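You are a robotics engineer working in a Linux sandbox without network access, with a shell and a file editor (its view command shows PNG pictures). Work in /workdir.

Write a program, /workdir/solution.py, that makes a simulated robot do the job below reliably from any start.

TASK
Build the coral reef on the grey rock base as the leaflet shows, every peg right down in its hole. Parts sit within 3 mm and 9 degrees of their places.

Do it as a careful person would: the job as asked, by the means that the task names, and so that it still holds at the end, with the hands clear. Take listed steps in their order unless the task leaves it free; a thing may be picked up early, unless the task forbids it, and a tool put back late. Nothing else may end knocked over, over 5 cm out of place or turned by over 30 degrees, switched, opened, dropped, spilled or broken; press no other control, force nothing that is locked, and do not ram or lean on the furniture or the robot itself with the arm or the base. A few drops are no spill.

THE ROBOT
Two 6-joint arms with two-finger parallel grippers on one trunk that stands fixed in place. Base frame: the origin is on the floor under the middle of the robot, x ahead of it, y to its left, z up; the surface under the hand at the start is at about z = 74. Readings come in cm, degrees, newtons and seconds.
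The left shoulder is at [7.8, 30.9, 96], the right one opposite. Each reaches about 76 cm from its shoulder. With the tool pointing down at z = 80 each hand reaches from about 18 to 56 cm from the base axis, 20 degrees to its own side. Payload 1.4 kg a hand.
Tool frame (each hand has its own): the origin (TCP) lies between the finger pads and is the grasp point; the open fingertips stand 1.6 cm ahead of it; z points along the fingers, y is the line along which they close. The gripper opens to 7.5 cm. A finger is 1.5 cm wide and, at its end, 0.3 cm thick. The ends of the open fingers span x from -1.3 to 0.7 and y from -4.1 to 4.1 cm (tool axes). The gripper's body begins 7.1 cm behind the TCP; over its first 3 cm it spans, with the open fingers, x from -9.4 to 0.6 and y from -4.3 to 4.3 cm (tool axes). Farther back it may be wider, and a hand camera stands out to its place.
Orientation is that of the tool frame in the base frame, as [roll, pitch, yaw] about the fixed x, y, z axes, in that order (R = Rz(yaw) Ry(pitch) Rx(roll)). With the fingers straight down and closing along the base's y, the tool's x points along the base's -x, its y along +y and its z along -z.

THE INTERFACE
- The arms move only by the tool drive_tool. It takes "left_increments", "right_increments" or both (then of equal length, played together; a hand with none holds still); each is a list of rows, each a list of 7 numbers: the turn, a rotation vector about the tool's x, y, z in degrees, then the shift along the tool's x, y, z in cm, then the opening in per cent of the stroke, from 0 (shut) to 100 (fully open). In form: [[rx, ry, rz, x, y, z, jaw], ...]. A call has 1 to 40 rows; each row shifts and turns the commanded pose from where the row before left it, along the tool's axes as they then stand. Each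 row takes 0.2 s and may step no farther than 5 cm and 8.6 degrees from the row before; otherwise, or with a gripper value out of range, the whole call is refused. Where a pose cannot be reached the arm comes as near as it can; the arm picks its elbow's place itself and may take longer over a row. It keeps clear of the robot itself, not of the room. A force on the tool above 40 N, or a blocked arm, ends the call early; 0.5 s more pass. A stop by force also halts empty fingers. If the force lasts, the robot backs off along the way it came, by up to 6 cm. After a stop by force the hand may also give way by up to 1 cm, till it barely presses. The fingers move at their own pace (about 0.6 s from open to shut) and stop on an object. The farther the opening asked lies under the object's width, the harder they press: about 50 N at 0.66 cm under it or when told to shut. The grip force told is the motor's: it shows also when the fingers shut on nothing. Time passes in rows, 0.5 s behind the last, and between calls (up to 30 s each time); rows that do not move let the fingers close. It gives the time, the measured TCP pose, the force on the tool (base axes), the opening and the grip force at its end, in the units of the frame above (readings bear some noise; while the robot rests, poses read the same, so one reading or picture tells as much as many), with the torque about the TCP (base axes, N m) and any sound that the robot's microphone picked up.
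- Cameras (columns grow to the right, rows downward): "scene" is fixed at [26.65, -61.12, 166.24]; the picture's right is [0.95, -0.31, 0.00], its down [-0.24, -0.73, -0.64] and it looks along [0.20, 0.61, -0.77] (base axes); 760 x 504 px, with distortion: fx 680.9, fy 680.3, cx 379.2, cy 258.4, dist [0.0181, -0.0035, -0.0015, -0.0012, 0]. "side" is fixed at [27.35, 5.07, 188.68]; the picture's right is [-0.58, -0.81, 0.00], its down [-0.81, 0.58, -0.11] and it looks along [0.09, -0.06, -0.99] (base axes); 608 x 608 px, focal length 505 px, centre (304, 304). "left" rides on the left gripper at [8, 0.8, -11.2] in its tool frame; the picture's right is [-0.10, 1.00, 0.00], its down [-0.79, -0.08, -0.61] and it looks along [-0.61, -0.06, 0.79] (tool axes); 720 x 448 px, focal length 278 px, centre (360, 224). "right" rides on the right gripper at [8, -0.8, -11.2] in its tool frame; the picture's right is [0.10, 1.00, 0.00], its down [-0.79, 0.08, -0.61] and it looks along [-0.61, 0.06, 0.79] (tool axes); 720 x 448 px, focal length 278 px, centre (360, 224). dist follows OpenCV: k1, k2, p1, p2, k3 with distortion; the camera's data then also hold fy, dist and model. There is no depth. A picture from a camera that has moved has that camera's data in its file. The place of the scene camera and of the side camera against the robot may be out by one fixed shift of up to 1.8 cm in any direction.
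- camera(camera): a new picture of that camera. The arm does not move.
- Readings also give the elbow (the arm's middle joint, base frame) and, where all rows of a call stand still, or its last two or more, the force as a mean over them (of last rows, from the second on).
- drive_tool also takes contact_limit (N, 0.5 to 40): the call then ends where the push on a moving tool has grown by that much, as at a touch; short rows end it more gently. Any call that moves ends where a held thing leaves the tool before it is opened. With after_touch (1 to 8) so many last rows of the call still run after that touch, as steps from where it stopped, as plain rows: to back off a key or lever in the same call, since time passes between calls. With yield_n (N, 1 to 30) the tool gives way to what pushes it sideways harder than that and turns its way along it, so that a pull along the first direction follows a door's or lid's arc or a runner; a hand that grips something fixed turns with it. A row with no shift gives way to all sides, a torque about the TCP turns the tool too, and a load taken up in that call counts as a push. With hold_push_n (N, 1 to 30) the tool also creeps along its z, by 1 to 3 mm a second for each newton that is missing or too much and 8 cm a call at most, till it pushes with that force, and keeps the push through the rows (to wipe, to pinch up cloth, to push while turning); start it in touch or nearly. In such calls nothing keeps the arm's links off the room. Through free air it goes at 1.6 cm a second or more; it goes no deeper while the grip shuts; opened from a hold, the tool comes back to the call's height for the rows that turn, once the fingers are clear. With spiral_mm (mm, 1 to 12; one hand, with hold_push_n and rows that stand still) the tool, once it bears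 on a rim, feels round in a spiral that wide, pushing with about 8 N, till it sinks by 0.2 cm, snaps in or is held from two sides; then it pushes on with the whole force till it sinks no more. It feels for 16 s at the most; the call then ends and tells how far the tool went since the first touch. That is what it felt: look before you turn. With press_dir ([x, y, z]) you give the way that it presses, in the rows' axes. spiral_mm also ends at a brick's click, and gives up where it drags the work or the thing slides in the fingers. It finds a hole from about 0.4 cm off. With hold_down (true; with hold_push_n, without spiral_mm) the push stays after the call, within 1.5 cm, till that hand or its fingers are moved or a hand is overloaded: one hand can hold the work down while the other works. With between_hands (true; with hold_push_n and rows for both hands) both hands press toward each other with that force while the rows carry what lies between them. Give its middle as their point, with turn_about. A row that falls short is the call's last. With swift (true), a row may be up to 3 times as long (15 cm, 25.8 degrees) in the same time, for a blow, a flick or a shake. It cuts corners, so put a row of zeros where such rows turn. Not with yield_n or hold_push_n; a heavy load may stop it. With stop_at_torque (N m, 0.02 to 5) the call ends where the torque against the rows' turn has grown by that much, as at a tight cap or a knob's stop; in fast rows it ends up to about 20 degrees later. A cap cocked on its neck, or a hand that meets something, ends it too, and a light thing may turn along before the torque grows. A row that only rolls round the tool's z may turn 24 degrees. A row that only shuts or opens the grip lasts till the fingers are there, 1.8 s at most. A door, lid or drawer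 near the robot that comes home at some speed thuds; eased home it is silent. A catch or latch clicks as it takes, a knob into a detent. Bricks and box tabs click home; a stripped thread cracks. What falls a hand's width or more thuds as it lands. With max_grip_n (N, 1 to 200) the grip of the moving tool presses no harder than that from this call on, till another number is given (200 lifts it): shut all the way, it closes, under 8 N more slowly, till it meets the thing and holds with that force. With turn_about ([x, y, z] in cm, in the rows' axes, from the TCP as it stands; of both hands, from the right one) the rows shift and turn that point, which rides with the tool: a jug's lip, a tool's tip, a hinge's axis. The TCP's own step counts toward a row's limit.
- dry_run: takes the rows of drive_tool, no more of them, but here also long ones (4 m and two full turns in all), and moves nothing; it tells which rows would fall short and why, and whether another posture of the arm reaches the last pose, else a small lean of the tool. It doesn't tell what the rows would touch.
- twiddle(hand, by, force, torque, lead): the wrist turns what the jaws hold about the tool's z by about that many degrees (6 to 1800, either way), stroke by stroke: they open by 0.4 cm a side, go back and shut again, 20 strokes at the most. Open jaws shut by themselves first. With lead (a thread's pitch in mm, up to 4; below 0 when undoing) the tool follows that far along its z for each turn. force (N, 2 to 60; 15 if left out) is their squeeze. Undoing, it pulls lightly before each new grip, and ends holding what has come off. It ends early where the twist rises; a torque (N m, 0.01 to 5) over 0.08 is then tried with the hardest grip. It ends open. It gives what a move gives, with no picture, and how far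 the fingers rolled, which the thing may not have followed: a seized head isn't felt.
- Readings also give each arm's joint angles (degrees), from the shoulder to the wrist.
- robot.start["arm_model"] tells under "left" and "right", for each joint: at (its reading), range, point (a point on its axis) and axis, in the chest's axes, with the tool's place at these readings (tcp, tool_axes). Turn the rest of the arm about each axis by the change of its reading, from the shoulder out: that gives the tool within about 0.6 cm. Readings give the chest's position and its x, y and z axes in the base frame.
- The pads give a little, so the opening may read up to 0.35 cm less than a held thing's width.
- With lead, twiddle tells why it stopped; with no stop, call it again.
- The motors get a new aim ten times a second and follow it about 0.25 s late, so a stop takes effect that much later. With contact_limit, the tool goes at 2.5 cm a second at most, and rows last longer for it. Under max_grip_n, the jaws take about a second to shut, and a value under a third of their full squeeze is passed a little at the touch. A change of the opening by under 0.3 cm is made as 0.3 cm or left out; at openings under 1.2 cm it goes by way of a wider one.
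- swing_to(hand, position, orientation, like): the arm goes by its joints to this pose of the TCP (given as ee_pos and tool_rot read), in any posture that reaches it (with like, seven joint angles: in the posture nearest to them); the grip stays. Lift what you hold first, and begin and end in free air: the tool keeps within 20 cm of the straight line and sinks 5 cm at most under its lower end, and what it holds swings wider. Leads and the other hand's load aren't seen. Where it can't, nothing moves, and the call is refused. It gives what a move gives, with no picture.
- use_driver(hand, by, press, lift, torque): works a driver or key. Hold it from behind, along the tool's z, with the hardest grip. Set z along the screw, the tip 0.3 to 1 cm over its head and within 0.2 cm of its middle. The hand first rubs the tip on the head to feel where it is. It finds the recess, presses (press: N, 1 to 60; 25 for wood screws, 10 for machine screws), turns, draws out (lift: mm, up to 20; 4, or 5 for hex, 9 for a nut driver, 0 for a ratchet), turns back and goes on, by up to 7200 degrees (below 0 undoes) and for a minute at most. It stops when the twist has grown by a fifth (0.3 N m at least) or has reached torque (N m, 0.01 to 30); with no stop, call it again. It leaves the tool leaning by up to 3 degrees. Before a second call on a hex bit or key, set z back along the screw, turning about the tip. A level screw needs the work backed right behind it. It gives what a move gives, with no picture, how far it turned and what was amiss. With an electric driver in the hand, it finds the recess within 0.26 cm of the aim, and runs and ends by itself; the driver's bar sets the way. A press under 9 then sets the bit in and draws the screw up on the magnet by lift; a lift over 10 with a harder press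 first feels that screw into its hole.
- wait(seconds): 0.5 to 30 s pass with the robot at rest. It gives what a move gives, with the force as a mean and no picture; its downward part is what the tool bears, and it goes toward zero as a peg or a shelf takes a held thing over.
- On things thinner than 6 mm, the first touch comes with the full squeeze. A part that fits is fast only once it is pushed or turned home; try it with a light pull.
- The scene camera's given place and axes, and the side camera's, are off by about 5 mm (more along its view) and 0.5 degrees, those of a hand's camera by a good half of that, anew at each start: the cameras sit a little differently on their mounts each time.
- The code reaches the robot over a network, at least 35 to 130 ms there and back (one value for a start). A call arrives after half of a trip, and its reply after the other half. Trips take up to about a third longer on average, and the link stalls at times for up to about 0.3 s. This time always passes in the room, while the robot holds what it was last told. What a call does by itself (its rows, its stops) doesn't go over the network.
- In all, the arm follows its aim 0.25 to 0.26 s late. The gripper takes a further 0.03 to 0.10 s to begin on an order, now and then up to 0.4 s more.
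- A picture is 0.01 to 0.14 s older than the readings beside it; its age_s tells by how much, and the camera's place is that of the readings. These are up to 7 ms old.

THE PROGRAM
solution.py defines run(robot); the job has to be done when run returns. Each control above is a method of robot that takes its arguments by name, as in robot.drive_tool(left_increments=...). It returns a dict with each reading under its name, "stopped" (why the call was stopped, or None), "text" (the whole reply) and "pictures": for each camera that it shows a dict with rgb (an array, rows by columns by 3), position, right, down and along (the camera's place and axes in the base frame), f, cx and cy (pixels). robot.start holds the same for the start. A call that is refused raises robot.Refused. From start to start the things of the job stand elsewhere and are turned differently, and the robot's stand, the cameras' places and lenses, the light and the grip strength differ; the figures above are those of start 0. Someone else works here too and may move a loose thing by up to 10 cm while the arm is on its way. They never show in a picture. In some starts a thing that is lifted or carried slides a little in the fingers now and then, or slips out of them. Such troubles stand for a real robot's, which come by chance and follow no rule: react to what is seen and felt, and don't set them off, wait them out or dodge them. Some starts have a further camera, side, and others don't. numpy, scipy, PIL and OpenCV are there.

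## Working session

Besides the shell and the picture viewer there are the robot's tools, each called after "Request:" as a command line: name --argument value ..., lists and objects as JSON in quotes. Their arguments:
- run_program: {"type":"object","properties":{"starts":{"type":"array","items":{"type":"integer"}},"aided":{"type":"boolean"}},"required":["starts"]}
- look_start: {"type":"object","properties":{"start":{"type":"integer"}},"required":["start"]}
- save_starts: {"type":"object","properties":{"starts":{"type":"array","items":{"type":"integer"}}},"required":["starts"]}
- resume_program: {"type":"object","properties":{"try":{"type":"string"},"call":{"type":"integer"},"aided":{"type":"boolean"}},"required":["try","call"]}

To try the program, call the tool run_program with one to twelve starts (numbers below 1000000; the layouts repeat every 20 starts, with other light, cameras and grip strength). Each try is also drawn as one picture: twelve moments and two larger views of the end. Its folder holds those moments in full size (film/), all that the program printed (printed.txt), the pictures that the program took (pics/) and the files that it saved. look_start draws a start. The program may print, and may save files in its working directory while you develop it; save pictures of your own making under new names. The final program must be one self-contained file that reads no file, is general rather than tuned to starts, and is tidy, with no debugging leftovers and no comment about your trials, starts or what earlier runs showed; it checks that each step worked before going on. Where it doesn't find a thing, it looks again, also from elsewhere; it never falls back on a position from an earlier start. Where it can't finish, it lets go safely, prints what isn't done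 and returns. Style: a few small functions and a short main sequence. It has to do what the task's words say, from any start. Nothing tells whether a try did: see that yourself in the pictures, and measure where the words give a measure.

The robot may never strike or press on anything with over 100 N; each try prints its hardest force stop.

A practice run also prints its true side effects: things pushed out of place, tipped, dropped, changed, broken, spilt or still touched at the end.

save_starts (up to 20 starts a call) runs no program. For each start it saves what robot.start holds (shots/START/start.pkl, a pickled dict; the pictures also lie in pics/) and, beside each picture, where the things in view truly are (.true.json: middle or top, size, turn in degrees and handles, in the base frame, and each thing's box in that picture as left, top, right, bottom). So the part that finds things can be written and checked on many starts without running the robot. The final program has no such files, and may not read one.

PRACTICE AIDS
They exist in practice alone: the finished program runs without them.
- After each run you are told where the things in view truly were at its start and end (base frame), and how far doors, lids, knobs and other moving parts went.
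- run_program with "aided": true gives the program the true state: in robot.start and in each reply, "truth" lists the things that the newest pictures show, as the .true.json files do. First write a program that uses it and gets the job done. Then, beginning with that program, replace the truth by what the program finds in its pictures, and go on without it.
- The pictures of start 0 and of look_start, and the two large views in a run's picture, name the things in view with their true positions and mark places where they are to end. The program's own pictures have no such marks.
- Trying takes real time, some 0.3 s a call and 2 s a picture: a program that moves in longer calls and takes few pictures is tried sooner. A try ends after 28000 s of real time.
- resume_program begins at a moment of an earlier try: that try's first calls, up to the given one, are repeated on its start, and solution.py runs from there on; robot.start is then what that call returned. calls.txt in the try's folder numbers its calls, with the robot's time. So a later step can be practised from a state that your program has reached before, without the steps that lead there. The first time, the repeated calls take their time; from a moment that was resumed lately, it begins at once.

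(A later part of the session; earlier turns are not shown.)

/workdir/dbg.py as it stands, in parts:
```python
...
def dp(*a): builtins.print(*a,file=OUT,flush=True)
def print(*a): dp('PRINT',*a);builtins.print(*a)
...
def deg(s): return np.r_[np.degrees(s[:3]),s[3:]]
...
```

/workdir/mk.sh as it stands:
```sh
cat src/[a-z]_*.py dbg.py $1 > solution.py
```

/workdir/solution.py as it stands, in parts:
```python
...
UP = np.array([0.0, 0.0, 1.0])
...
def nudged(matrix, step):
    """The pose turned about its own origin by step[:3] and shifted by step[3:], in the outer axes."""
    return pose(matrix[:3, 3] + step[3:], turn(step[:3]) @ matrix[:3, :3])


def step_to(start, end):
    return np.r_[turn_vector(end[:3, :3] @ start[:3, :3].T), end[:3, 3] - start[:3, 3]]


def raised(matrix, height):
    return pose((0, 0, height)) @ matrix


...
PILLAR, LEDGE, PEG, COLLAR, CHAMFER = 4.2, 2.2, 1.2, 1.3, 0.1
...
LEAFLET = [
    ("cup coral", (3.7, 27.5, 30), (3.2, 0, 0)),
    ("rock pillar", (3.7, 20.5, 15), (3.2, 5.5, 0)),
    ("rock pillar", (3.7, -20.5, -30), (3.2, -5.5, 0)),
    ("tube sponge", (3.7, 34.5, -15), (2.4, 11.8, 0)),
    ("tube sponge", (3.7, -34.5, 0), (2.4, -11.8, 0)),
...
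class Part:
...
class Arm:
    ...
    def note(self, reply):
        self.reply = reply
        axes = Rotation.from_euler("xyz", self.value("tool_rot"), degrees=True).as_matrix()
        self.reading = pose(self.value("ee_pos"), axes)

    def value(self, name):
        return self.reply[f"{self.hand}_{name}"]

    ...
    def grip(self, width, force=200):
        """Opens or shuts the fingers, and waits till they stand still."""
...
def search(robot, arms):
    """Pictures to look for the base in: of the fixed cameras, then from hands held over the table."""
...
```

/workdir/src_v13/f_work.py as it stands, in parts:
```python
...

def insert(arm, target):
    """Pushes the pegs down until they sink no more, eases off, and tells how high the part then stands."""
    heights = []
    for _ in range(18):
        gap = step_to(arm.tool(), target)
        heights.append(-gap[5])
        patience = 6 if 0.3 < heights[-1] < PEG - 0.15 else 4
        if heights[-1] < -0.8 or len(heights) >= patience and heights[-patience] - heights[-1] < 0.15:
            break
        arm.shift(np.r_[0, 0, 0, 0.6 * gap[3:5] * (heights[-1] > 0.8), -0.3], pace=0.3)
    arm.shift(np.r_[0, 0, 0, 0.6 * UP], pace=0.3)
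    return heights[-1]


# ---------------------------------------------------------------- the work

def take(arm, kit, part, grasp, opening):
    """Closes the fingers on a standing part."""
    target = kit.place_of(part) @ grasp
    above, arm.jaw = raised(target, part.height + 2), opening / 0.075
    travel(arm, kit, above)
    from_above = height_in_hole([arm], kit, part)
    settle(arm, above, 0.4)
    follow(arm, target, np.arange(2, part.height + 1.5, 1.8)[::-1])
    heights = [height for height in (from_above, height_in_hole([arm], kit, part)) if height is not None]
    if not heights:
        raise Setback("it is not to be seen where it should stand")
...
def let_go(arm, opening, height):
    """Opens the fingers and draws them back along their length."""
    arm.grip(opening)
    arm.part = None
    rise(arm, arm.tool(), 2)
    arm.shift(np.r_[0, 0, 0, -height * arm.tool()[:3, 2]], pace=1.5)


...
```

```bash
cd /workdir && tail -22 runs/025_start102/calls.txt | tr '\n' ';'; ls runs/025_start102/pics | tr '\n' ' '; ls runs/025_start102/film; cat runs/025_start102/printed.txt
```

```text
46 55.0 s wait;47 55.1 s camera;48 56.3 s wait;49 57.3 s wait;50 57.4 s camera;51 58.8 s drive_tool;52 59.7 s drive_tool;53 60.9 s drive_tool;54 62.0 s drive_tool;55 63.2 s drive_tool;56 64.3 s drive_tool;57 65.5 s drive_tool;58 66.6 s drive_tool;59 67.8 s drive_tool;60 68.9 s drive_tool;61 70.1 s drive_tool;62 71.2 s drive_tool;63 72.4 s drive_tool;64 73.5 s drive_tool;65 74.7 s drive_tool;66 76.0 s drive_tool;67 76.8 s drive_tool;000_left.json 000_left.png 000_right.json 000_right.png 000_scene.json 000_scene.png 000_side.json 000_side.png 005_right.json 005_right.png 007_right.json 007_right.png 013_left.json 013_left.png 016_left.json 016_left.png 020_left.json 020_left.png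 025_left.json 025_left.png 035_left.json 035_left.png 040_left.json 040_left.png 047_left.json 047_left.png 049_right.json 049_right.png 056_left.json 056_left.png 060_right.json 060_right.png 00_0s.png
01_5s.png
02_16s.png
03_23s.png
04_28s.png
05_33s.png
06_47s.png
07_52s.png
08_57s.png
09_63s.png
10_75s.png
11_77s.png
Stopped: stopped in row 1 (left hand): the force on the tool passed its limit at 40 N (the readings are from after the stop); the commanded pose is now the measured one.
Not built in: cup coral, rock pillar, rock pillar, tube sponge, tube sponge, rock ledge, sea fan, staghorn coral, staghorn coral, sea urchin, brain coral, sea anemone, plate coral.
```

```bash
cd /workdir && cat > exp12.py <<'E'


class Bare(Arm):
    def __init__(s,robot):
        s.robot,s.hand,s.jaw=robot,'left',0.0
        s.note(robot.wait(seconds=0.5))
    def tool(s): return s.reading
def run(robot):
    arm=Bare(robot);target=nudged(arm.tool(),-np.array([0,0,0,-.09,-.05,1.43]));f0=np.array(arm.value('force'))
    sh=arm.shift
    def shift(*a,**k):
        sh(*a,**k);dp('off',deg(step_to(target,arm.tool())),'F',np.array(arm.value('force'))-f0,'w',arm.value('grip_width'))
    arm.shift=shift
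    def cup():
        t=[t for t in robot.camera(camera='left')['truth'] if t['name']=='cup coral'][0];dp(t['centre'],t['yaw'],t['tilt'])
    cup()
    try:
        dp('height',_INS(arm,target));cup();arm.grip(4.6);cup()
    except Setback as why: dp(why)
E
python - <<'E'
def sub(p,a,b):
    s=open(p).read();assert a in s,(p,a);open(p,'w').write(s.replace(a,b))
p='/workdir/src/f_work.py'
sub(p,'''    heights = []
    for _ in range(18):
''','''    heights, pushed = [], 0
    for _ in range(18):
''')
sub(p,'''-0.3], pace=0.3)
    arm.shift(np.r_[0, 0, 0, 0.6 * UP], pace=0.3)
''','''-0.3], pace=0.3)
        pushed += 0.3
    arm.shift(np.r_[0, 0, 0, (pushed - heights[0] + heights[-1]) * UP], pace=0.3)
''')
sub(p,'''    """Opens the fingers and draws them back along their length."""
    arm.grip(opening)
''','''    """Opens the fingers, a second time if a stop by force halts them, and draws them back along their length."""
    try:
        arm.grip(opening)
    except Setback:
        arm.grip(opening)
''')
E
(cat src/[a-z]_*.py; echo "_INS=insert"; cat dbg.py exp12.py) > solution.py
```

```text
(no output)
```

Request:
resume_program --try "025_start102" --call 52 --aided true

```text
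start 102: the program ran to its end; ended at 83 s after 22 calls; force stops 0; side effects: none; picture: runs/026_start102/film.png
truly, at the start (base frame, cm): rock base middle [49.9, 13.5, 76.6], turned -91.0 degrees; cup coral middle [54.1, 40.8, 77.6], turned -61.0 degrees; tube sponge middle [54.3, 47.8, 79.0], turned -106.0 degrees; tube sponge middle [52.9, -21.1, 79.0], turned -91.0 degrees; staghorn coral middle [45.6, 41.0, 79.1], turned -66.0 degrees; staghorn coral middle [53.0, -14.1, 79.1], turned -76.0 degrees; sea fan middle [44.5, -14.0, 79.1], turned -81.0 degrees; brain coral middle [45.5, 34.0, 77.9], turned -91.0 degrees; sea urchin middle [45.8, 48.0, 77.7], turned -111.0 degrees; sea anemone middle [44.6, -7.0, 77.8], turned -116.0 degrees; plate coral middle [44.4, -21.0, 78.0], turned -71.0 degrees; rock pillar middle [54.0, 33.8, 78.1], turned -76.0 degrees; rock pillar middle [53.1, -7.1, 78.1], turned -121.0 degrees; rock ledge middle [64.1, 13.1, 77.1], turned -91.0 degrees
truly, at the end (base frame, cm): rock base middle [49.9, 13.5, 76.6], turned -91.0 degrees; cup coral middle [53.1, 13.4, 79.0], turned -90.0 degrees; tube sponge middle [54.3, 47.8, 79.0], turned -106.0 degrees; tube sponge middle [52.9, -21.1, 79.0], turned -91.0 degrees; staghorn coral middle [45.6, 41.0, 79.1], turned -66.0 degrees; staghorn coral middle [53.0, -14.1, 79.1], turned -76.0 degrees; sea fan middle [44.5, -14.0, 79.1], turned -81.0 degrees; brain coral middle [45.5, 34.0, 77.9], turned -91.0 degrees; sea urchin middle [45.8, 48.0, 77.7], turned -111.0 degrees; sea anemone middle [44.6, -7.0, 77.8], turned -116.0 degrees; plate coral middle [44.4, -21.0, 78.0], turned -71.0 degrees; rock pillar middle [54.0, 33.8, 78.1], turned -76.0 degrees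; rock pillar middle [53.1, -7.1, 78.1], turned -121.0 degrees; rock ledge middle [64.1, 13.1, 77.1], turned -91.0 degrees; reef ware board middle [56.6, 13.3, 75.3], turned -91.0 degrees; coral reef leaflet middle [85.2, 13.0, 87.3], turned -90.0 degrees
```

```bash
cd /workdir && cat $(ls -d runs/* | tail -1)/out.txt
```

```text
[52.9, 13.4, 80.4] -89.0 2
off [ 0.    0.    0.   -0.02  0.02  1.19] F [ 0.4 -0.2  1.2] w 2.62
off [-0.05 -0.09  0.1   0.04 -0.01  0.94] F [-0.1 -0.2  0.2] w 2.62
off [-0.05 -0.09 -0.   -0.    0.    0.86] F [ 0.7 -0.5  3.6] w 2.62
off [-0.05 -0.09 -0.   -0.    0.    0.84] F [-0.4 -0.1  4.9] w 2.62
off [-0.16 -0.26 -0.2   0.01  0.    0.65] F [ 1.1 -0.5  3.6] w 2.62
off [-0.16 -0.26 -0.3   0.01  0.    0.58] F [-0.1  0.8  4.4] w 2.62
off [-0.21 -0.34 -0.4   0.03  0.    0.5 ] F [-0.9  0.6  4.8] w 2.62
off [-0.13 -0.39 -0.36  0.02 -0.02  0.48] F [-1.1 -0.6  6.4] w 2.62
off [-0.24 -0.56 -0.56 -0.   -0.02  0.3 ] F [-1.2  0.8  6.3] w 2.62
off [-0.29 -0.64 -0.76 -0.    0.    0.16] F [-1.2  0.   5.9] w 2.62
off [-0.21 -0.69 -0.72  0.01  0.01  0.11] F [-1.8  0.3  7.5] w 2.62
off [-0.21 -0.69 -0.72  0.01  0.02  0.04] F [-2.2  0.3  8.8] w 2.62
off [-0.21 -0.69 -0.82  0.01  0.01  0.  ] F [-2.2  1.6  8.7] w 2.62
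off [-0.21 -0.69 -0.82  0.05  0.   -0.08] F [-2.2  0.8 12.9] w 2.62
off [-0.21 -0.69 -0.82  0.06 -0.01 -0.09] F [-4.2  0.2 12.2] w 2.62
off [-0.21 -0.69 -0.82  0.07 -0.03  0.05] F [-0.6  0.5  0.5] w 2.62
height -0.0899999999999892
[53.0, 13.4, 79.0] -89.0 2
off [-0.16 -0.25 -0.5   0.03 -0.02 -0.08] F [-0.6 -0.4  0.8] w 4.62
off [-0.16 -0.25 -0.5   0.03 -0.02 -0.08] F [-0.5  0.6  0.6] w 4.62
[53.1, 13.4, 79.0] -90.0 0
```

```bash
cd /workdir && grep -n camera runs/024_start102/calls.txt | head -34 | awk '{printf "%s ", $1}' | sed 's/[0-9]*://g'; echo; sed -n '48,66p' runs/024_start102/calls.txt | tr '\n' ';'; cat > exp12.py <<'E'


class Bare(Arm):
    def __init__(s,robot):
        s.robot,s.hand,s.jaw=robot,'left',0.0
        s.note(robot.wait(seconds=0.5))
    def tool(s): return s.reading
def run(robot):
    arm=Bare(robot);f0=np.array(arm.value('force'))
    def cup():
        t=[t for t in robot.camera(camera='left')['truth'] if t['name']=='cup coral'][0];dp(t['centre'],t['yaw'],t['tilt']);return t
    target=raised(arm.tool(),79.0-cup()['centre'][2])
    sh=arm.shift
    def shift(*a,**k):
        sh(*a,**k);dp('off',deg(step_to(target,arm.tool())),'F',np.array(arm.value('force'))-f0,'w',arm.value('grip_width'))
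    arm.shift=shift
    try:
        dp('height',_INS(arm,target));cup()
    except Setback as why: dp(why)
E
(cat src/[a-z]_*.py; echo "_INS=insert"; cat dbg.py exp12.py) > solution.py
```

```text
4 6 10 13 18 22 30 35 41 43 49 51 69 71 76 79 95 98 103 106 122 125 130 133 153 156 162 164 180 183 188 190 206 209 
48 57.1 s wait;49 57.1 s camera;50 58.3 s wait;51 58.3 s camera;52 59.7 s drive_tool;53 60.6 s drive_tool;54 61.8 s drive_tool;55 63.0 s drive_tool;56 64.1 s drive_tool;57 65.3 s drive_tool;58 66.4 s drive_tool;59 67.6 s drive_tool;60 68.7 s drive_tool;61 70.1 s drive_tool;62 71.4 s drive_tool;63 72.8 s drive_tool;64 74.1 s drive_tool;65 75.4 s drive_tool;66 79.3 s drive_tool;
```

Request:
resume_program --try "024_start102" --call 56 --aided true

```text
start 102: the program ran to its end; ended at 73 s after 9 calls; force stops 0; side effects: reef cup is still touched; picture: runs/027_start102/film.png
truly, at the start (base frame, cm): rock base middle [49.9, 13.5, 76.6], turned -91.0 degrees; cup coral middle [54.1, 40.8, 77.6], turned -61.0 degrees; tube sponge middle [54.3, 47.8, 79.0], turned -106.0 degrees; tube sponge middle [52.9, -21.1, 79.0], turned -91.0 degrees; staghorn coral middle [45.6, 41.0, 79.1], turned -66.0 degrees; staghorn coral middle [53.0, -14.1, 79.1], turned -76.0 degrees; sea fan middle [44.5, -14.0, 79.1], turned -81.0 degrees; brain coral middle [45.5, 34.0, 77.9], turned -91.0 degrees; sea urchin middle [45.8, 48.0, 77.7], turned -111.0 degrees; sea anemone middle [44.6, -7.0, 77.8], turned -116.0 degrees; plate coral middle [44.4, -21.0, 78.0], turned -71.0 degrees; rock pillar middle [54.0, 33.8, 78.1], turned -76.0 degrees; rock pillar middle [53.1, -7.1, 78.1], turned -121.0 degrees; rock ledge middle [64.1, 13.1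, 77.1], turned -91.0 degrees
truly, at the end (base frame, cm): rock base middle [49.9, 13.5, 76.6], turned -91.0 degrees; cup coral middle [53.0, 13.4, 79.9], turned -87.0 degrees; tube sponge middle [54.3, 47.8, 79.0], turned -106.0 degrees; tube sponge middle [52.9, -21.1, 79.0], turned -91.0 degrees; staghorn coral middle [45.6, 41.0, 79.1], turned -66.0 degrees; staghorn coral middle [53.0, -14.1, 79.1], turned -76.0 degrees; sea fan middle [44.5, -14.0, 79.1], turned -81.0 degrees; brain coral middle [45.5, 34.0, 77.9], turned -91.0 degrees; sea urchin middle [45.8, 48.0, 77.7], turned -111.0 degrees; sea anemone middle [44.6, -7.0, 77.8], turned -116.0 degrees; plate coral middle [44.4, -21.0, 78.0], turned -71.0 degrees; rock pillar middle [54.0, 33.8, 78.1], turned -76.0 degrees; rock pillar middle [53.1, -7.1, 78.1], turned -121.0 degrees; rock ledge middle [64.1, 13.1, 77.1], turned -91.0 degrees; reef ware board middle [56.6, 13.3, 75.3], turned -91.0 degrees; coral reef leaflet middle [85.2, 13.0, 87.3], turned -90.0 degrees
```

```bash
cd /workdir && cat $(ls -d runs/* | tail -1)/out.txt; for f in runs/01[357]_start*/out.txt runs/022_start*/out.txt; do awk -v f=$f '/ call /{k=$1"_"$2} /^   hover/{c=$2} /^   down/{if($2>0.3||$3-c>11) print f,k,"down",$2,"steps",$3-c-1,$4,$5,$6,$7}' $f; done
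```

```text
[53.0, 13.4, 79.9] -87.0 2
off [0.   0.   0.   0.01 0.   0.89] F [0.9 0.7 0.5] w 2.6
off [0.   0.   0.   0.01 0.   0.88] F [0.3 0.  0.8] w 2.6
off [0.   0.   0.   0.02 0.   0.86] F [-0.1  1.2  2.7] w 2.6
off [ 0.    0.    0.    0.02 -0.01  0.83] F [-0.3  0.6  3.9] w 2.6
off [-0.05 -0.44 -0.03  0.03 -0.02  0.85] F [0.8 0.2 6.3] w 2.6
off [-0.13 -0.39 -0.06  0.02  0.01  0.89] F [ 0.3 -0.8 -1.9] w 2.6
height 0.8500000000000085
[53.0, 13.4, 79.9] -87.0 2
runs/015_start23/out.txt sea_anemone down 0.84 steps 7 F [-0.6, -0.8, 3.4]
runs/015_start33/out.txt rock_ledge down 1.22 steps 3 F [-1.3, 0.8, -4.6]
runs/015_start40/out.txt cup_coral down 0.66 steps 9 F [-2.7, 1.0, 4.7]
runs/015_start40/out.txt cup_coral down -0.23 steps 14 F [-3.4, 0.7, 6.7]
runs/015_start40/out.txt rock_ledge down 0.30 steps 18 F [-2.8, 3.2, 9.6]
runs/015_start42/out.txt rock_pillar down -0.21 steps 13 F [2.6, 2.1, 2.9]
runs/015_start46/out.txt cup_coral down 0.87 steps 7 F [-1.3, 0.3, 3.0]
runs/015_start48/out.txt cup_coral down -0.11 steps 12 F [-2.9, 0.2, 5.8]
runs/015_start48/out.txt rock_pillar down -0.04 steps 13 F [-1.8, 0.3, 8.5]
runs/015_start50/out.txt cup_coral down 0.75 steps 9 F [3.5, -0.5, 1.7]
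runs/015_start50/out.txt cup_coral down 0.01 steps 11 F [-0.6, -0.8, 1.3]
runs/017_start66/out.txt cup_coral down 0.75 steps 9 F [-0.9, 0.6, 6.2]
runs/017_start67/out.txt staghorn_coral down 1.08 steps 4 F [-0.5, -0.1, -0.2]
runs/017_start69/out.txt sea_anemone down 1.22 steps 4 F [0.5, 0.9, 1.3]
runs/017_start70/out.txt cup_coral down -0.01 steps 11 F [0.0, -0.2, 3.7]
runs/017_start70/out.txt plate_coral down 0.76 steps 8 F [-0.4, -0.4, 1.2]
runs/017_start72/out.txt staghorn_coral down 1.22 steps 4 F [-0.7, -0.3, 0.6]
runs/017_start73/out.txt cup_coral down -0.06 steps 13 F [-4.2, 1.0, 5.8]
runs/017_start73/out.txt sea_anemone down 0.76 steps 9 F [-1.7, -1.6, 3.6]
runs/017_start73/out.txt sea_anemone down 0.88 steps 7 F [1.1, -0.4, 2.7]
runs/017_start74/out.txt rock_ledge down 1.78 steps 18 F [0.2, 1.4, 1.9]
runs/017_start75/out.txt rock_pillar down 0.27 steps 15 F [-4.7, 1.3, 10.4]
runs/017_start75/out.txt rock_ledge down 1.51 steps 18 F [-1.2, 0.1, -0.3]
runs/022_start76/out.txt cup_coral down 0.79 steps 7 F [-2.8, 1.1, 2.8]
runs/022_start76/out.txt cup_coral down 0.85 steps 7 F [-0.5, 0.3, 1.8]
runs/022_start78/out.txt cup_coral down 0.82 steps 8 F [-2.3, 1.0, 4.4]
runs/022_start78/out.txt cup_coral down 0.04 steps 11 F [-1.9, 0.8, 4.4]
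```

```bash
cd /workdir && python - <<'E'
p='/workdir/src/f_work.py';s=open(p).read()
a=s.index('def insert(');b=s.index('# ---------------------------------------------------------------- the work')
new='''def insert(arm, target):
    """Pushes the pegs down until they sink no more, eases off, and tells how high the part then stands.

    A keyed peg that sticks on the way is twisted to and fro.
    """
    def stalled(steps):
        return len(heights) > steps and heights[-steps - 1] - heights[-1] < 0.15

    heights, pushed = [], 0
    twists = [] if arm.part.peg == "round" else [-3, 6, -8, 10, -5]
    while True:
        gap = step_to(arm.tool(), target)
        heights.append(-gap[5])
        on_the_way = 0.3 < heights[-1] < PEG - 0.1
        if on_the_way and twists and stalled(3):
            arm.shift(np.r_[np.radians(twists.pop(0)) * UP, 0, 0, 0], pace=0.8)
        elif pushed > 5.3 or heights[-1] < -0.8 or stalled(5 if on_the_way else 3):
            break
        else:
            arm.shift(np.r_[0, 0, 0, 0.6 * gap[3:5] * (heights[-1] > 0.8), -0.3], pace=0.3)
            pushed += 0.3
    arm.shift(np.r_[0, 0, 0, (pushed - heights[0] + heights[-1]) * UP], pace=0.3)
    return heights[-1]


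'''
open(p,'w').write(s[:a]+new+s[b:])
s=open('exp12.py').read().replace("s.note(robot.wait","s.part=Part(*LEAFLET[0]);s.note(robot.wait");open('exp12.py','w').write(s)
E
(cat src/[a-z]_*.py; echo "_INS=insert"; cat dbg.py exp12.py) > solution.py
```

```text
(no output)
```

Request:
resume_program --try "024_start102" --call 56 --aided true

```text
start 102: the program ran to its end; ended at 76 s after 12 calls; force stops 0; side effects: reef cup is still touched; picture: runs/028_start102/film.png
truly, at the start (base frame, cm): rock base middle [49.9, 13.5, 76.6], turned -91.0 degrees; cup coral middle [54.1, 40.8, 77.6], turned -61.0 degrees; tube sponge middle [54.3, 47.8, 79.0], turned -106.0 degrees; tube sponge middle [52.9, -21.1, 79.0], turned -91.0 degrees; staghorn coral middle [45.6, 41.0, 79.1], turned -66.0 degrees; staghorn coral middle [53.0, -14.1, 79.1], turned -76.0 degrees; sea fan middle [44.5, -14.0, 79.1], turned -81.0 degrees; brain coral middle [45.5, 34.0, 77.9], turned -91.0 degrees; sea urchin middle [45.8, 48.0, 77.7], turned -111.0 degrees; sea anemone middle [44.6, -7.0, 77.8], turned -116.0 degrees; plate coral middle [44.4, -21.0, 78.0], turned -71.0 degrees; rock pillar middle [54.0, 33.8, 78.1], turned -76.0 degrees; rock pillar middle [53.1, -7.1, 78.1], turned -121.0 degrees; rock ledge middle [64.1, 13.1, 77.1], turned -91.0 degrees
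truly, at the end (base frame, cm): rock base middle [49.9, 13.5, 76.6], turned -91.0 degrees; cup coral middle [53.1, 13.4, 79.0], turned -90.0 degrees; tube sponge middle [54.3, 47.8, 79.0], turned -106.0 degrees; tube sponge middle [52.9, -21.1, 79.0], turned -91.0 degrees; staghorn coral middle [45.6, 41.0, 79.1], turned -66.0 degrees; staghorn coral middle [53.0, -14.1, 79.1], turned -76.0 degrees; sea fan middle [44.5, -14.0, 79.1], turned -81.0 degrees; brain coral middle [45.5, 34.0, 77.9], turned -91.0 degrees; sea urchin middle [45.8, 48.0, 77.7], turned -111.0 degrees; sea anemone middle [44.6, -7.0, 77.8], turned -116.0 degrees; plate coral middle [44.4, -21.0, 78.0], turned -71.0 degrees; rock pillar middle [54.0, 33.8, 78.1], turned -76.0 degrees; rock pillar middle [53.1, -7.1, 78.1], turned -121.0 degrees; rock ledge middle [64.1, 13.1, 77.1], turned -91.0 degrees; reef ware board middle [56.6, 13.3, 75.3], turned -91.0 degrees; coral reef leaflet middle [85.2, 13.0, 87.3], turned -90.0 degrees
```

```bash
cd /workdir && cat $(ls -d runs/* | tail -1)/out.txt; sed -i 's/\[-3, 6, -8, 10, -5\]/[3, -6, 8, -10, 5]/' solution.py
```

```text
[53.0, 13.4, 79.9] -87.0 2
off [0.   0.   0.   0.01 0.   0.89] F [ 0.3 -0.9 -0.2] w 2.6
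off [0.   0.   0.   0.01 0.   0.88] F [ 0.  -0.2  1.4] w 2.6
off [0.   0.   0.   0.02 0.   0.86] F [-0.3 -0.7  2.7] w 2.6
off [-0.14 -0.39 -3.06  0.02 -0.01  0.35] F [ 1.1  0.  -2.8] w 2.6
off [-0.08 -0.3  -3.06  0.06 -0.01  0.02] F [ 0.5 -0.8 -0.7] w 2.6
off [-0.08 -0.3  -3.06  0.07 -0.02  0.  ] F [0.9 0.  0.6] w 2.6
off [-0.08 -0.3  -3.06  0.07 -0.02 -0.01] F [0.4 1.6 1. ] w 2.6
off [-0.14 -0.39 -3.06  0.08 -0.03 -0.05] F [-1.4  0.9  5.1] w 2.6
off [-0.22 -0.34 -3.1   0.09 -0.02 -0.01] F [ 0.6  0.5 -2.7] w 2.6
height -0.04999999999999716
[53.1, 13.4, 79.0] -90.0 1
```

Request:
resume_program --try "024_start102" --call 56 --aided true

```text
start 102: the program ran to its end; ended at 76 s after 12 calls; force stops 0; side effects: reef cup is still touched; picture: runs/029_start102/film.png
truly, at the start (base frame, cm): rock base middle [49.9, 13.5, 76.6], turned -91.0 degrees; cup coral middle [54.1, 40.8, 77.6], turned -61.0 degrees; tube sponge middle [54.3, 47.8, 79.0], turned -106.0 degrees; tube sponge middle [52.9, -21.1, 79.0], turned -91.0 degrees; staghorn coral middle [45.6, 41.0, 79.1], turned -66.0 degrees; staghorn coral middle [53.0, -14.1, 79.1], turned -76.0 degrees; sea fan middle [44.5, -14.0, 79.1], turned -81.0 degrees; brain coral middle [45.5, 34.0, 77.9], turned -91.0 degrees; sea urchin middle [45.8, 48.0, 77.7], turned -111.0 degrees; sea anemone middle [44.6, -7.0, 77.8], turned -116.0 degrees; plate coral middle [44.4, -21.0, 78.0], turned -71.0 degrees; rock pillar middle [54.0, 33.8, 78.1], turned -76.0 degrees; rock pillar middle [53.1, -7.1, 78.1], turned -121.0 degrees; rock ledge middle [64.1, 13.1, 77.1], turned -91.0 degrees
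truly, at the end (base frame, cm): rock base middle [49.9, 13.5, 76.6], turned -91.0 degrees; cup coral middle [53.1, 13.4, 79.0], turned -89.0 degrees; tube sponge middle [54.3, 47.8, 79.0], turned -106.0 degrees; tube sponge middle [52.9, -21.1, 79.0], turned -91.0 degrees; staghorn coral middle [45.6, 41.0, 79.1], turned -66.0 degrees; staghorn coral middle [53.0, -14.1, 79.1], turned -76.0 degrees; sea fan middle [44.5, -14.0, 79.1], turned -81.0 degrees; brain coral middle [45.5, 34.0, 77.9], turned -91.0 degrees; sea urchin middle [45.8, 48.0, 77.7], turned -111.0 degrees; sea anemone middle [44.6, -7.0, 77.8], turned -116.0 degrees; plate coral middle [44.4, -21.0, 78.0], turned -71.0 degrees; rock pillar middle [54.0, 33.8, 78.1], turned -76.0 degrees; rock pillar middle [53.1, -7.1, 78.1], turned -121.0 degrees; rock ledge middle [64.1, 13.1, 77.1], turned -91.0 degrees; reef ware board middle [56.6, 13.3, 75.3], turned -91.0 degrees; coral reef leaflet middle [85.2, 13.0, 87.3], turned -90.0 degrees
```

```bash
cd /workdir && cat $(ls -d runs/* | tail -1)/out.txt
```

```text
[53.0, 13.4, 79.9] -87.0 2
off [0.   0.   0.   0.01 0.   0.89] F [ 0.3 -0.9 -0.3] w 2.6
off [0.   0.   0.   0.01 0.   0.88] F [ 0.  -0.2  1.4] w 2.6
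off [0.   0.   0.   0.02 0.   0.86] F [-0.3 -0.7  2.7] w 2.6
off [ 0.   -0.    1.4   0.01 -0.04  0.88] F [0.6 1.7 3.8] w 2.6
off [-0.11 -0.17 -3.    0.06 -0.04  0.01] F [ 0.3  0.2 -2.2] w 2.6
off [-0.08 -0.3  -2.96  0.06 -0.05  0.01] F [ 1.1 -0.9  0.2] w 2.6
off [-0.08 -0.3  -2.96  0.07 -0.05 -0.02] F [ 0.7 -0.3  2. ] w 2.6
off [-0.08 -0.3  -2.96  0.08 -0.05 -0.03] F [0.6 0.8 2.3] w 2.6
off [-0.16 -0.25 -3.    0.08 -0.04  0.  ] F [ 0.1  0.1 -2. ] w 2.6
height -0.030000000000001137
[53.1, 13.4, 79.0] -89.0 1
```

```bash
cd /workdir
sh mk.sh none.py; python -c "import ast;ast.parse(open('solution.py').read())"; awk 'length>120' src/*.py
```

```text
(no output)
```

Request:
run_program --starts '[102,73,40,48,104,105]'

```text
start 102: the program ran to its end; ended at 929 s after 777 calls; force stops 0; side effects: none; picture: runs/030_start102/film.png
truly, at the start (base frame, cm): rock base middle [49.9, 13.5, 76.6], turned -91.0 degrees; cup coral middle [54.1, 40.8, 77.6], turned -61.0 degrees; tube sponge middle [54.3, 47.8, 79.0], turned -106.0 degrees; tube sponge middle [52.9, -21.1, 79.0], turned -91.0 degrees; staghorn coral middle [45.6, 41.0, 79.1], turned -66.0 degrees; staghorn coral middle [53.0, -14.1, 79.1], turned -76.0 degrees; sea fan middle [44.5, -14.0, 79.1], turned -81.0 degrees; brain coral middle [45.5, 34.0, 77.9], turned -91.0 degrees; sea urchin middle [45.8, 48.0, 77.7], turned -111.0 degrees; sea anemone middle [44.6, -7.0, 77.8], turned -116.0 degrees; plate coral middle [44.4, -21.0, 78.0], turned -71.0 degrees; rock pillar middle [54.0, 33.8, 78.1], turned -76.0 degrees; rock pillar middle [53.1, -7.1, 78.1], turned -121.0 degrees; rock ledge middle [64.1, 13.1, 77.1], turned -91.0 degrees
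truly, at the end (base frame, cm): rock base middle [49.9, 13.5, 76.6], turned -91.0 degrees; cup coral middle [53.1, 13.4, 79.0], turned -91.0 degrees; tube sponge middle [52.6, 25.2, 80.4], turned -91.0 degrees; tube sponge middle [52.1, 1.6, 80.4], turned -93.0 degrees; staghorn coral middle [53.3, 19.4, 86.9], turned -91.0 degrees; staghorn coral middle [53.1, 7.4, 86.9], turned -91.0 degrees; sea fan middle [53.2, 13.4, 86.9], turned -91.0 degrees; brain coral middle [46.3, 22.8, 79.3], turned -92.0 degrees; sea urchin middle [45.5, 16.6, 79.1], turned -91.0 degrees; sea anemone middle [45.3, 10.4, 79.2], turned -91.0 degrees; plate coral middle [45.9, 4.2, 79.4], turned -92.0 degrees; rock pillar middle [53.2, 18.9, 79.5], turned -91.0 degrees; rock pillar middle [53.0, 7.9, 79.5], turned -91.0 degrees; rock ledge middle [53.2, 13.4, 82.7], turned -91.0 degrees; reef ware board middle [56.6, 13.3, 75.3], turned -91.0 degrees
The reef is built.

start 73: the program ran to its end; ended at 939 s after 787 calls; force stops 0; side effects: none; picture: runs/030_start73/film.png
truly, at the start (base frame, cm): rock base middle [50.8, 13.0, 76.6], turned -90.0 degrees; cup coral middle [54.5, 40.5, 77.6], turned -60.0 degrees; tube sponge middle [54.5, 47.5, 79.0], turned -105.0 degrees; tube sponge middle [54.5, -21.5, 79.0], turned -90.0 degrees; staghorn coral middle [46.0, 40.5, 79.1], turned -65.0 degrees; staghorn coral middle [54.5, -14.5, 79.1], turned -75.0 degrees; sea fan middle [46.0, -14.5, 79.1], turned -80.0 degrees; brain coral middle [46.0, 33.5, 77.9], turned -90.0 degrees; sea urchin middle [46.0, 47.5, 77.7], turned -110.0 degrees; sea anemone middle [46.0, -7.5, 77.8], turned -115.0 degrees; plate coral middle [46.0, -21.5, 78.0], turned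 -70.0 degrees; rock pillar middle [54.5, 33.5, 78.1], turned -75.0 degrees; rock pillar middle [54.5, -7.5, 78.1], turned -120.0 degrees; rock ledge middle [65.0, 13.0, 77.1], turned -90.0 degrees
truly, at the end (base frame, cm): rock base middle [50.8, 13.1, 76.6], turned -90.0 degrees; cup coral middle [54.0, 13.0, 79.0], turned -89.0 degrees; tube sponge middle [53.3, 24.8, 80.4], turned -91.0 degrees; tube sponge middle [53.3, 1.2, 80.4], turned -91.0 degrees; staghorn coral middle [54.1, 19.0, 86.9], turned -90.0 degrees; staghorn coral middle [54.1, 7.0, 86.9], turned -90.0 degrees; sea fan middle [54.1, 13.0, 86.9], turned -90.0 degrees; brain coral middle [47.1, 22.3, 79.3], turned -91.0 degrees; sea urchin middle [46.4, 16.1, 79.1], turned -90.0 degrees; sea anemone middle [46.3, 9.9, 79.2], turned -89.0 degrees; plate coral middle [47.1, 3.7, 79.4], turned -90.0 degrees; rock pillar middle [54.1, 18.5, 79.5], turned -90.0 degrees; rock pillar middle [54.1, 7.5, 79.5], turned -90.0 degrees; rock ledge middle [54.1, 13.0, 82.7], turned -90.0 degrees; reef ware board middle [57.5, 13.0, 75.3], turned -90.0 degrees
The reef is built.

start 40: the program ran to its end; ended at 982 s after 795 calls; force stops 0; side effects: none; picture: runs/030_start40/film.png
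truly, at the start (base frame, cm): rock base middle [49.7, 11.5, 76.6], turned -91.0 degrees; cup coral middle [53.8, 38.9, 77.6], turned -61.0 degrees; tube sponge middle [53.9, 45.9, 79.0], turned -106.0 degrees; tube sponge middle [52.9, -23.1, 79.0], turned -91.0 degrees; staghorn coral middle [45.3, 39.0, 79.1], turned -66.0 degrees; staghorn coral middle [53.0, -16.1, 79.1], turned -76.0 degrees; sea fan middle [44.5, -16.0, 79.1], turned -81.0 degrees; brain coral middle [45.2, 32.0, 77.9], turned -91.0 degrees; sea urchin middle [45.4, 46.0, 77.7], turned -111.0 degrees; sea anemone middle [44.6, -9.0, 77.8], turned -116.0 degrees; plate coral middle [44.5, -23.0, 78.0], turned -71.0 degrees; rock pillar middle [53.7, 31.9, 78.1], turned -76.0 degrees; rock pillar middle [53.1, -9.1, 78.1], turned -121.0 degrees; rock ledge middle [63.9, 11.2, 77.1], turned -91.0 degrees
truly, at the end (base frame, cm): rock base middle [49.8, 11.5, 76.6], turned -91.0 degrees; cup coral middle [53.0, 11.4, 79.0], turned -90.0 degrees; tube sponge middle [52.4, 23.2, 80.4], turned -91.0 degrees; tube sponge middle [52.0, -0.3, 80.4], turned -92.0 degrees; staghorn coral middle [53.1, 17.4, 86.9], turned -90.0 degrees; staghorn coral middle [53.0, 5.4, 86.9], turned -91.0 degrees; sea fan middle [53.1, 11.4, 86.9], turned -90.0 degrees; brain coral middle [46.1, 20.8, 79.3], turned -91.0 degrees; sea urchin middle [45.3, 14.6, 79.1], turned -92.0 degrees; sea anemone middle [45.3, 8.4, 79.2], turned -90.0 degrees; plate coral middle [45.9, 2.2, 79.4], turned -91.0 degrees; rock pillar middle [53.1, 16.8, 79.5], turned -91.0 degrees; rock pillar middle [52.9, 5.9, 79.5], turned -91.0 degrees; rock ledge middle [53.0, 11.4, 82.7], turned -91.0 degrees; reef ware board middle [56.4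, 11.3, 75.3], turned -91.0 degrees
The reef is built.

start 48: the program ran to its end; ended at 953 s after 791 calls; force stops 0; side effects: none; picture: runs/030_start48/film.png
truly, at the start (base frame, cm): rock base middle [49.8, 14.2, 76.6], turned -89.0 degrees; cup coral middle [53.0, 41.7, 77.6], turned -59.0 degrees; tube sponge middle [52.8, 48.7, 79.0], turned -104.0 degrees; tube sponge middle [54.2, -20.3, 79.0], turned -89.0 degrees; staghorn coral middle [44.5, 41.5, 79.1], turned -64.0 degrees; staghorn coral middle [54.1, -13.3, 79.1], turned -74.0 degrees; sea fan middle [45.6, -13.5, 79.1], turned -79.0 degrees; brain coral middle [44.6, 34.5, 77.9], turned -89.0 degrees; sea urchin middle [44.3, 48.5, 77.7], turned -109.0 degrees; sea anemone middle [45.4, -6.5, 77.8], turned -114.0 degrees; plate coral middle [45.8, -20.5, 78.0], turned -69.0 degrees; rock pillar middle [53.1, 34.7, 78.1], turned -74.0 degrees; rock pillar middle [53.9, -6.3, 78.1], turned -119.0 degrees; rock ledge middle [64.0, 14.4, 77.1], turned -89.0 degrees
truly, at the end (base frame, cm): rock base middle [49.9, 14.2, 76.6], turned -89.0 degrees; cup coral middle [53.1, 14.2, 79.0], turned -87.0 degrees; tube sponge middle [52.1, 25.9, 80.4], turned -89.0 degrees; tube sponge middle [52.5, 2.4, 80.4], turned -92.0 degrees; staghorn coral middle [52.9, 20.2, 86.9], turned -88.0 degrees; staghorn coral middle [53.3, 8.2, 86.9], turned -91.0 degrees; sea fan middle [53.1, 14.2, 86.9], turned -88.0 degrees; brain coral middle [45.9, 23.3, 79.3], turned -88.0 degrees; sea urchin middle [45.3, 17.2, 79.1], turned -88.0 degrees; sea anemone middle [45.4, 10.9, 79.2], turned -89.0 degrees; plate coral middle [46.3, 4.7, 79.4], turned -89.0 degrees; rock pillar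 middle [53.0, 19.7, 79.5], turned -89.0 degrees; rock pillar middle [53.2, 8.7, 79.5], turned -89.0 degrees; rock ledge middle [53.1, 14.2, 82.7], turned -88.0 degrees; reef ware board middle [56.5, 14.3, 75.3], turned -89.0 degrees
The reef is built.

start 104: the program ran to its end; ended at 977 s after 806 calls; force stops 0; side effects: none; picture: runs/030_start104/film.png
truly, at the start (base frame, cm): rock base middle [50.3, 12.3, 76.6], turned -89.0 degrees; cup coral middle [53.8, 39.8, 77.6], turned -59.0 degrees; tube sponge middle [53.7, 46.8, 79.0], turned -104.0 degrees; tube sponge middle [54.3, -22.2, 79.0], turned -89.0 degrees; staghorn coral middle [45.3, 39.7, 79.1], turned -64.0 degrees; staghorn coral middle [54.3, -15.2, 79.1], turned -74.0 degrees; sea fan middle [45.8, -15.3, 79.1], turned -79.0 degrees; brain coral middle [45.3, 32.7, 77.9], turned -89.0 degrees; sea urchin middle [45.2, 46.7, 77.7], turned -109.0 degrees; sea anemone middle [45.7, -8.3, 77.8], turned -114.0 degrees; plate coral middle [45.9, -22.3, 78.0], turned -69.0 degrees; rock pillar middle [53.8, 32.8, 78.1], turned -74.0 degrees; rock pillar middle [54.2, -8.2, 78.1], turned -119.0 degrees; rock ledge middle [64.5, 12.4, 77.1], turned -89.0 degrees
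truly, at the end (base frame, cm): rock base middle [50.3, 12.3, 76.6], turned -89.0 degrees; cup coral middle [53.6, 12.3, 79.0], turned -89.0 degrees; tube sponge middle [52.6, 24.1, 80.4], turned -91.0 degrees; tube sponge middle [52.9, 0.5, 80.4], turned -91.0 degrees; staghorn coral middle [53.5, 18.3, 86.9], turned -89.0 degrees; staghorn coral middle [53.7, 6.3, 86.9], turned -91.0 degrees; sea fan middle [53.6, 12.3, 86.9], turned -90.0 degrees; brain coral middle [46.5, 21.5, 79.3], turned -90.0 degrees; sea urchin middle [45.8, 15.3, 79.1], turned -88.0 degrees; sea anemone middle [45.9, 9.1, 79.2], turned -89.0 degrees; plate coral middle [46.7, 2.9, 79.4], turned -90.0 degrees; rock pillar middle [53.5, 17.8, 79.5], turned -90.0 degrees; rock pillar middle [53.6, 6.8, 79.5], turned -90.0 degrees; rock ledge middle [53.6, 12.3, 82.7], turned -89.0 degrees; reef ware board middle [57.0, 12.3, 75.3], turned -89.0 degrees
Setback with the rock ledge: stopped in row 3 (left hand): the held thing left the tool; the commanded pose is now the measured one.
The reef is built.

start 105: the program ran to its end; ended at 948 s after 788 calls; force stops 0; side effects: none; picture: runs/030_start105/film.png
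truly, at the start (base frame, cm): rock base middle [49.4, 14.1, 76.6], turned -89.0 degrees; cup coral middle [52.6, 41.6, 77.6], turned -59.0 degrees; tube sponge middle [52.5, 48.6, 79.0], turned -104.0 degrees; tube sponge middle [53.7, -20.4, 79.0], turned -89.0 degrees; staghorn coral middle [44.1, 41.4, 79.1], turned -64.0 degrees; staghorn coral middle [53.6, -13.4, 79.1], turned -74.0 degrees; sea fan middle [45.1, -13.5, 79.1], turned -79.0 degrees; brain coral middle [44.3, 34.4, 77.9], turned -89.0 degrees; sea urchin middle [44.0, 48.4, 77.7], turned -109.0 degrees; sea anemone middle [45.0, -6.5, 77.8], turned -114.0 degrees; plate coral middle [45.3, -20.6, 78.0], turned -69.0 degrees; rock pillar middle [52.8, 34.6, 78.1], turned -74.0 degrees; rock pillar middle [53.5, -6.4, 78.1], turned -119.0 degrees; rock ledge middle [63.6, 14.3, 77.1], turned -89.0 degrees; reef ware board middle [56.1, 14.2, 75.3], turned -89.0 degrees
truly, at the end (base frame, cm): rock base middle [49.5, 14.1, 76.6], turned -89.0 degrees; cup coral middle [52.6, 14.1, 79.0], turned -88.0 degrees; tube sponge middle [51.7, 25.9, 80.4], turned -89.0 degrees; tube sponge middle [52.1, 2.3, 80.4], turned -92.0 degrees; staghorn coral middle [52.6, 20.1, 86.9], turned -89.0 degrees; staghorn coral middle [52.8, 8.1, 86.9], turned -90.0 degrees; sea fan middle [52.7, 14.1, 86.9], turned -88.0 degrees; brain coral middle [45.5, 23.3, 79.3], turned -89.0 degrees; sea urchin middle [44.9, 17.1, 79.1], turned -89.0 degrees; sea anemone middle [45.0, 10.9, 79.2], turned -88.0 degrees; plate coral middle [45.8, 4.7, 79.4], turned -89.0 degrees; rock pillar middle [52.6, 19.6, 79.5], turned -89.0 degrees; rock pillar middle [52.8, 8.6, 79.5], turned -89.0 degrees; rock ledge middle [52.7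, 14.1, 82.7], turned -89.0 degrees; reef ware board middle [56.1, 14.2, 75.3], turned -89.0 degrees
The reef is built.
```

```bash
cd /workdir && for f in runs/030_start*/out.txt; do awk -v f=$f '/ call /{k=$1"_"$2} /^   hover/{c=$2} /^   down/{n++; if($2>0.2||$2<-0.3||$3-c>11) print f,k,"down",$2,"steps",$3-c-1,$4,$5,$6,$7} /STOP|PRINT/{print f,$0} END{print f,n,"insertions"}' $f | cut -c1-170; done; grep -h "^   down" runs/030_start*/out.txt | python -c "
import sys,re,numpy as np
r=[(float(l.split()[1]),float(l.split('F [')[1].split(']')[0].split(',')[2]),float(l.rstrip().rstrip(']').split()[-1])) for l in sys.stdin]
r=np.array(r);print('Fz after easing',np.percentile(r[:,1],[0,10,50,90,100]).round(1),'lift by easing',np.percentile(r[:,2]-r[:,0],[0,50,90,100]).round(2))"
```

```text
runs/030_start102/out.txt PRINT The reef is built.
runs/030_start102/out.txt 13 insertions
runs/030_start104/out.txt   STOP 330 drive_tool stopped in row 3 (left hand): the held thing left the tool; the commanded pose is now the measured one
runs/030_start104/out.txt PRINT Setback with the rock ledge: stopped in row 3 (left hand): the held thing left the tool; the commanded pose is now the measured one.
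runs/030_start104/out.txt PRINT The reef is built.
runs/030_start104/out.txt 13 insertions
runs/030_start105/out.txt PRINT The reef is built.
runs/030_start105/out.txt 13 insertions
runs/030_start40/out.txt cup_coral down -0.11 steps 11 F [2.6, -1.6, 0.2]
runs/030_start40/out.txt PRINT The reef is built.
runs/030_start40/out.txt 13 insertions
runs/030_start48/out.txt PRINT The reef is built.
runs/030_start48/out.txt 13 insertions
runs/030_start73/out.txt PRINT The reef is built.
runs/030_start73/out.txt 13 insertions
Fz after easing [-3.5 -1.   0.2  1.2  2.5] lift by easing [0.02 0.06 0.13 0.23]
```

```bash
cd /workdir && cat src/[a-z]_*.py > solution.py && python - <<'E'
s=open('solution.py').read().rstrip('\n')+'\n'
open('solution.py','w').write(s)
import ast,re
t=ast.parse(s)
defs=[n.name for n in ast.walk(t) if isinstance(n,(ast.FunctionDef,ast.ClassDef))]
print('unused',[d for d in defs if len(re.findall(r'\b'+d+r'\b',s))<2],len(s.splitlines()),max(map(len,s.splitlines())))
print([l for l in s.splitlines() if re.search(r'open\(|pickle|truth|debug|start \d|run \d',l)])
E
cp solution.py clean_v14.py; cp -r src src_v14; md5sum solution.py; diff clean_v13.py solution.py
```

```text
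unused ['run'] 1009 119
[]
3ee17490c1b00061ca9e7645b142ba8e  solution.py
854,856c854,863
<     """Pushes the pegs down until they sink no more, eases off, and tells how high the part then stands."""
<     heights = []
<     for _ in range(18):
---
>     """Pushes the pegs down until they sink no more, eases off, and tells how high the part then stands.
> 
>     A keyed peg that sticks on the way is twisted to and fro.
>     """
>     def stalled(steps):
>         return len(heights) > steps and heights[-steps - 1] - heights[-1] < 0.15
> 
>     heights, pushed = [], 0
>     twists = [] if arm.part.peg == "round" else [-3, 6, -8, 10, -5]
>     while True:
859,860c866,869
<         patience = 6 if 0.3 < heights[-1] < PEG - 0.15 else 4
<         if heights[-1] < -0.8 or len(heights) >= patience and heights[-patience] - heights[-1] < 0.15:
---
>         on_the_way = 0.3 < heights[-1] < PEG - 0.1
>         if on_the_way and twists and stalled(3):
>             arm.shift(np.r_[np.radians(twists.pop(0)) * UP, 0, 0, 0], pace=0.8)
>         elif pushed > 5.3 or heights[-1] < -0.8 or stalled(5 if on_the_way else 3):
862,863c871,874
<         arm.shift(np.r_[0, 0, 0, 0.6 * gap[3:5] * (heights[-1] > 0.8), -0.3], pace=0.3)
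<     arm.shift(np.r_[0, 0, 0, 0.6 * UP], pace=0.3)
---
>         else:
>             arm.shift(np.r_[0, 0, 0, 0.6 * gap[3:5] * (heights[-1] > 0.8), -0.3], pace=0.3)
>             pushed += 0.3
>     arm.shift(np.r_[0, 0, 0, (pushed - heights[0] + heights[-1]) * UP], pace=0.3)
930,931c941,945
<     """Opens the fingers and draws them back along their length."""
<     arm.grip(opening)
---
>     """Opens the fingers, a second time if a stop by force halts them, and draws them back along their length."""
>     try:
>         arm.grip(opening)
>     except Setback:
>         arm.grip(opening)
```

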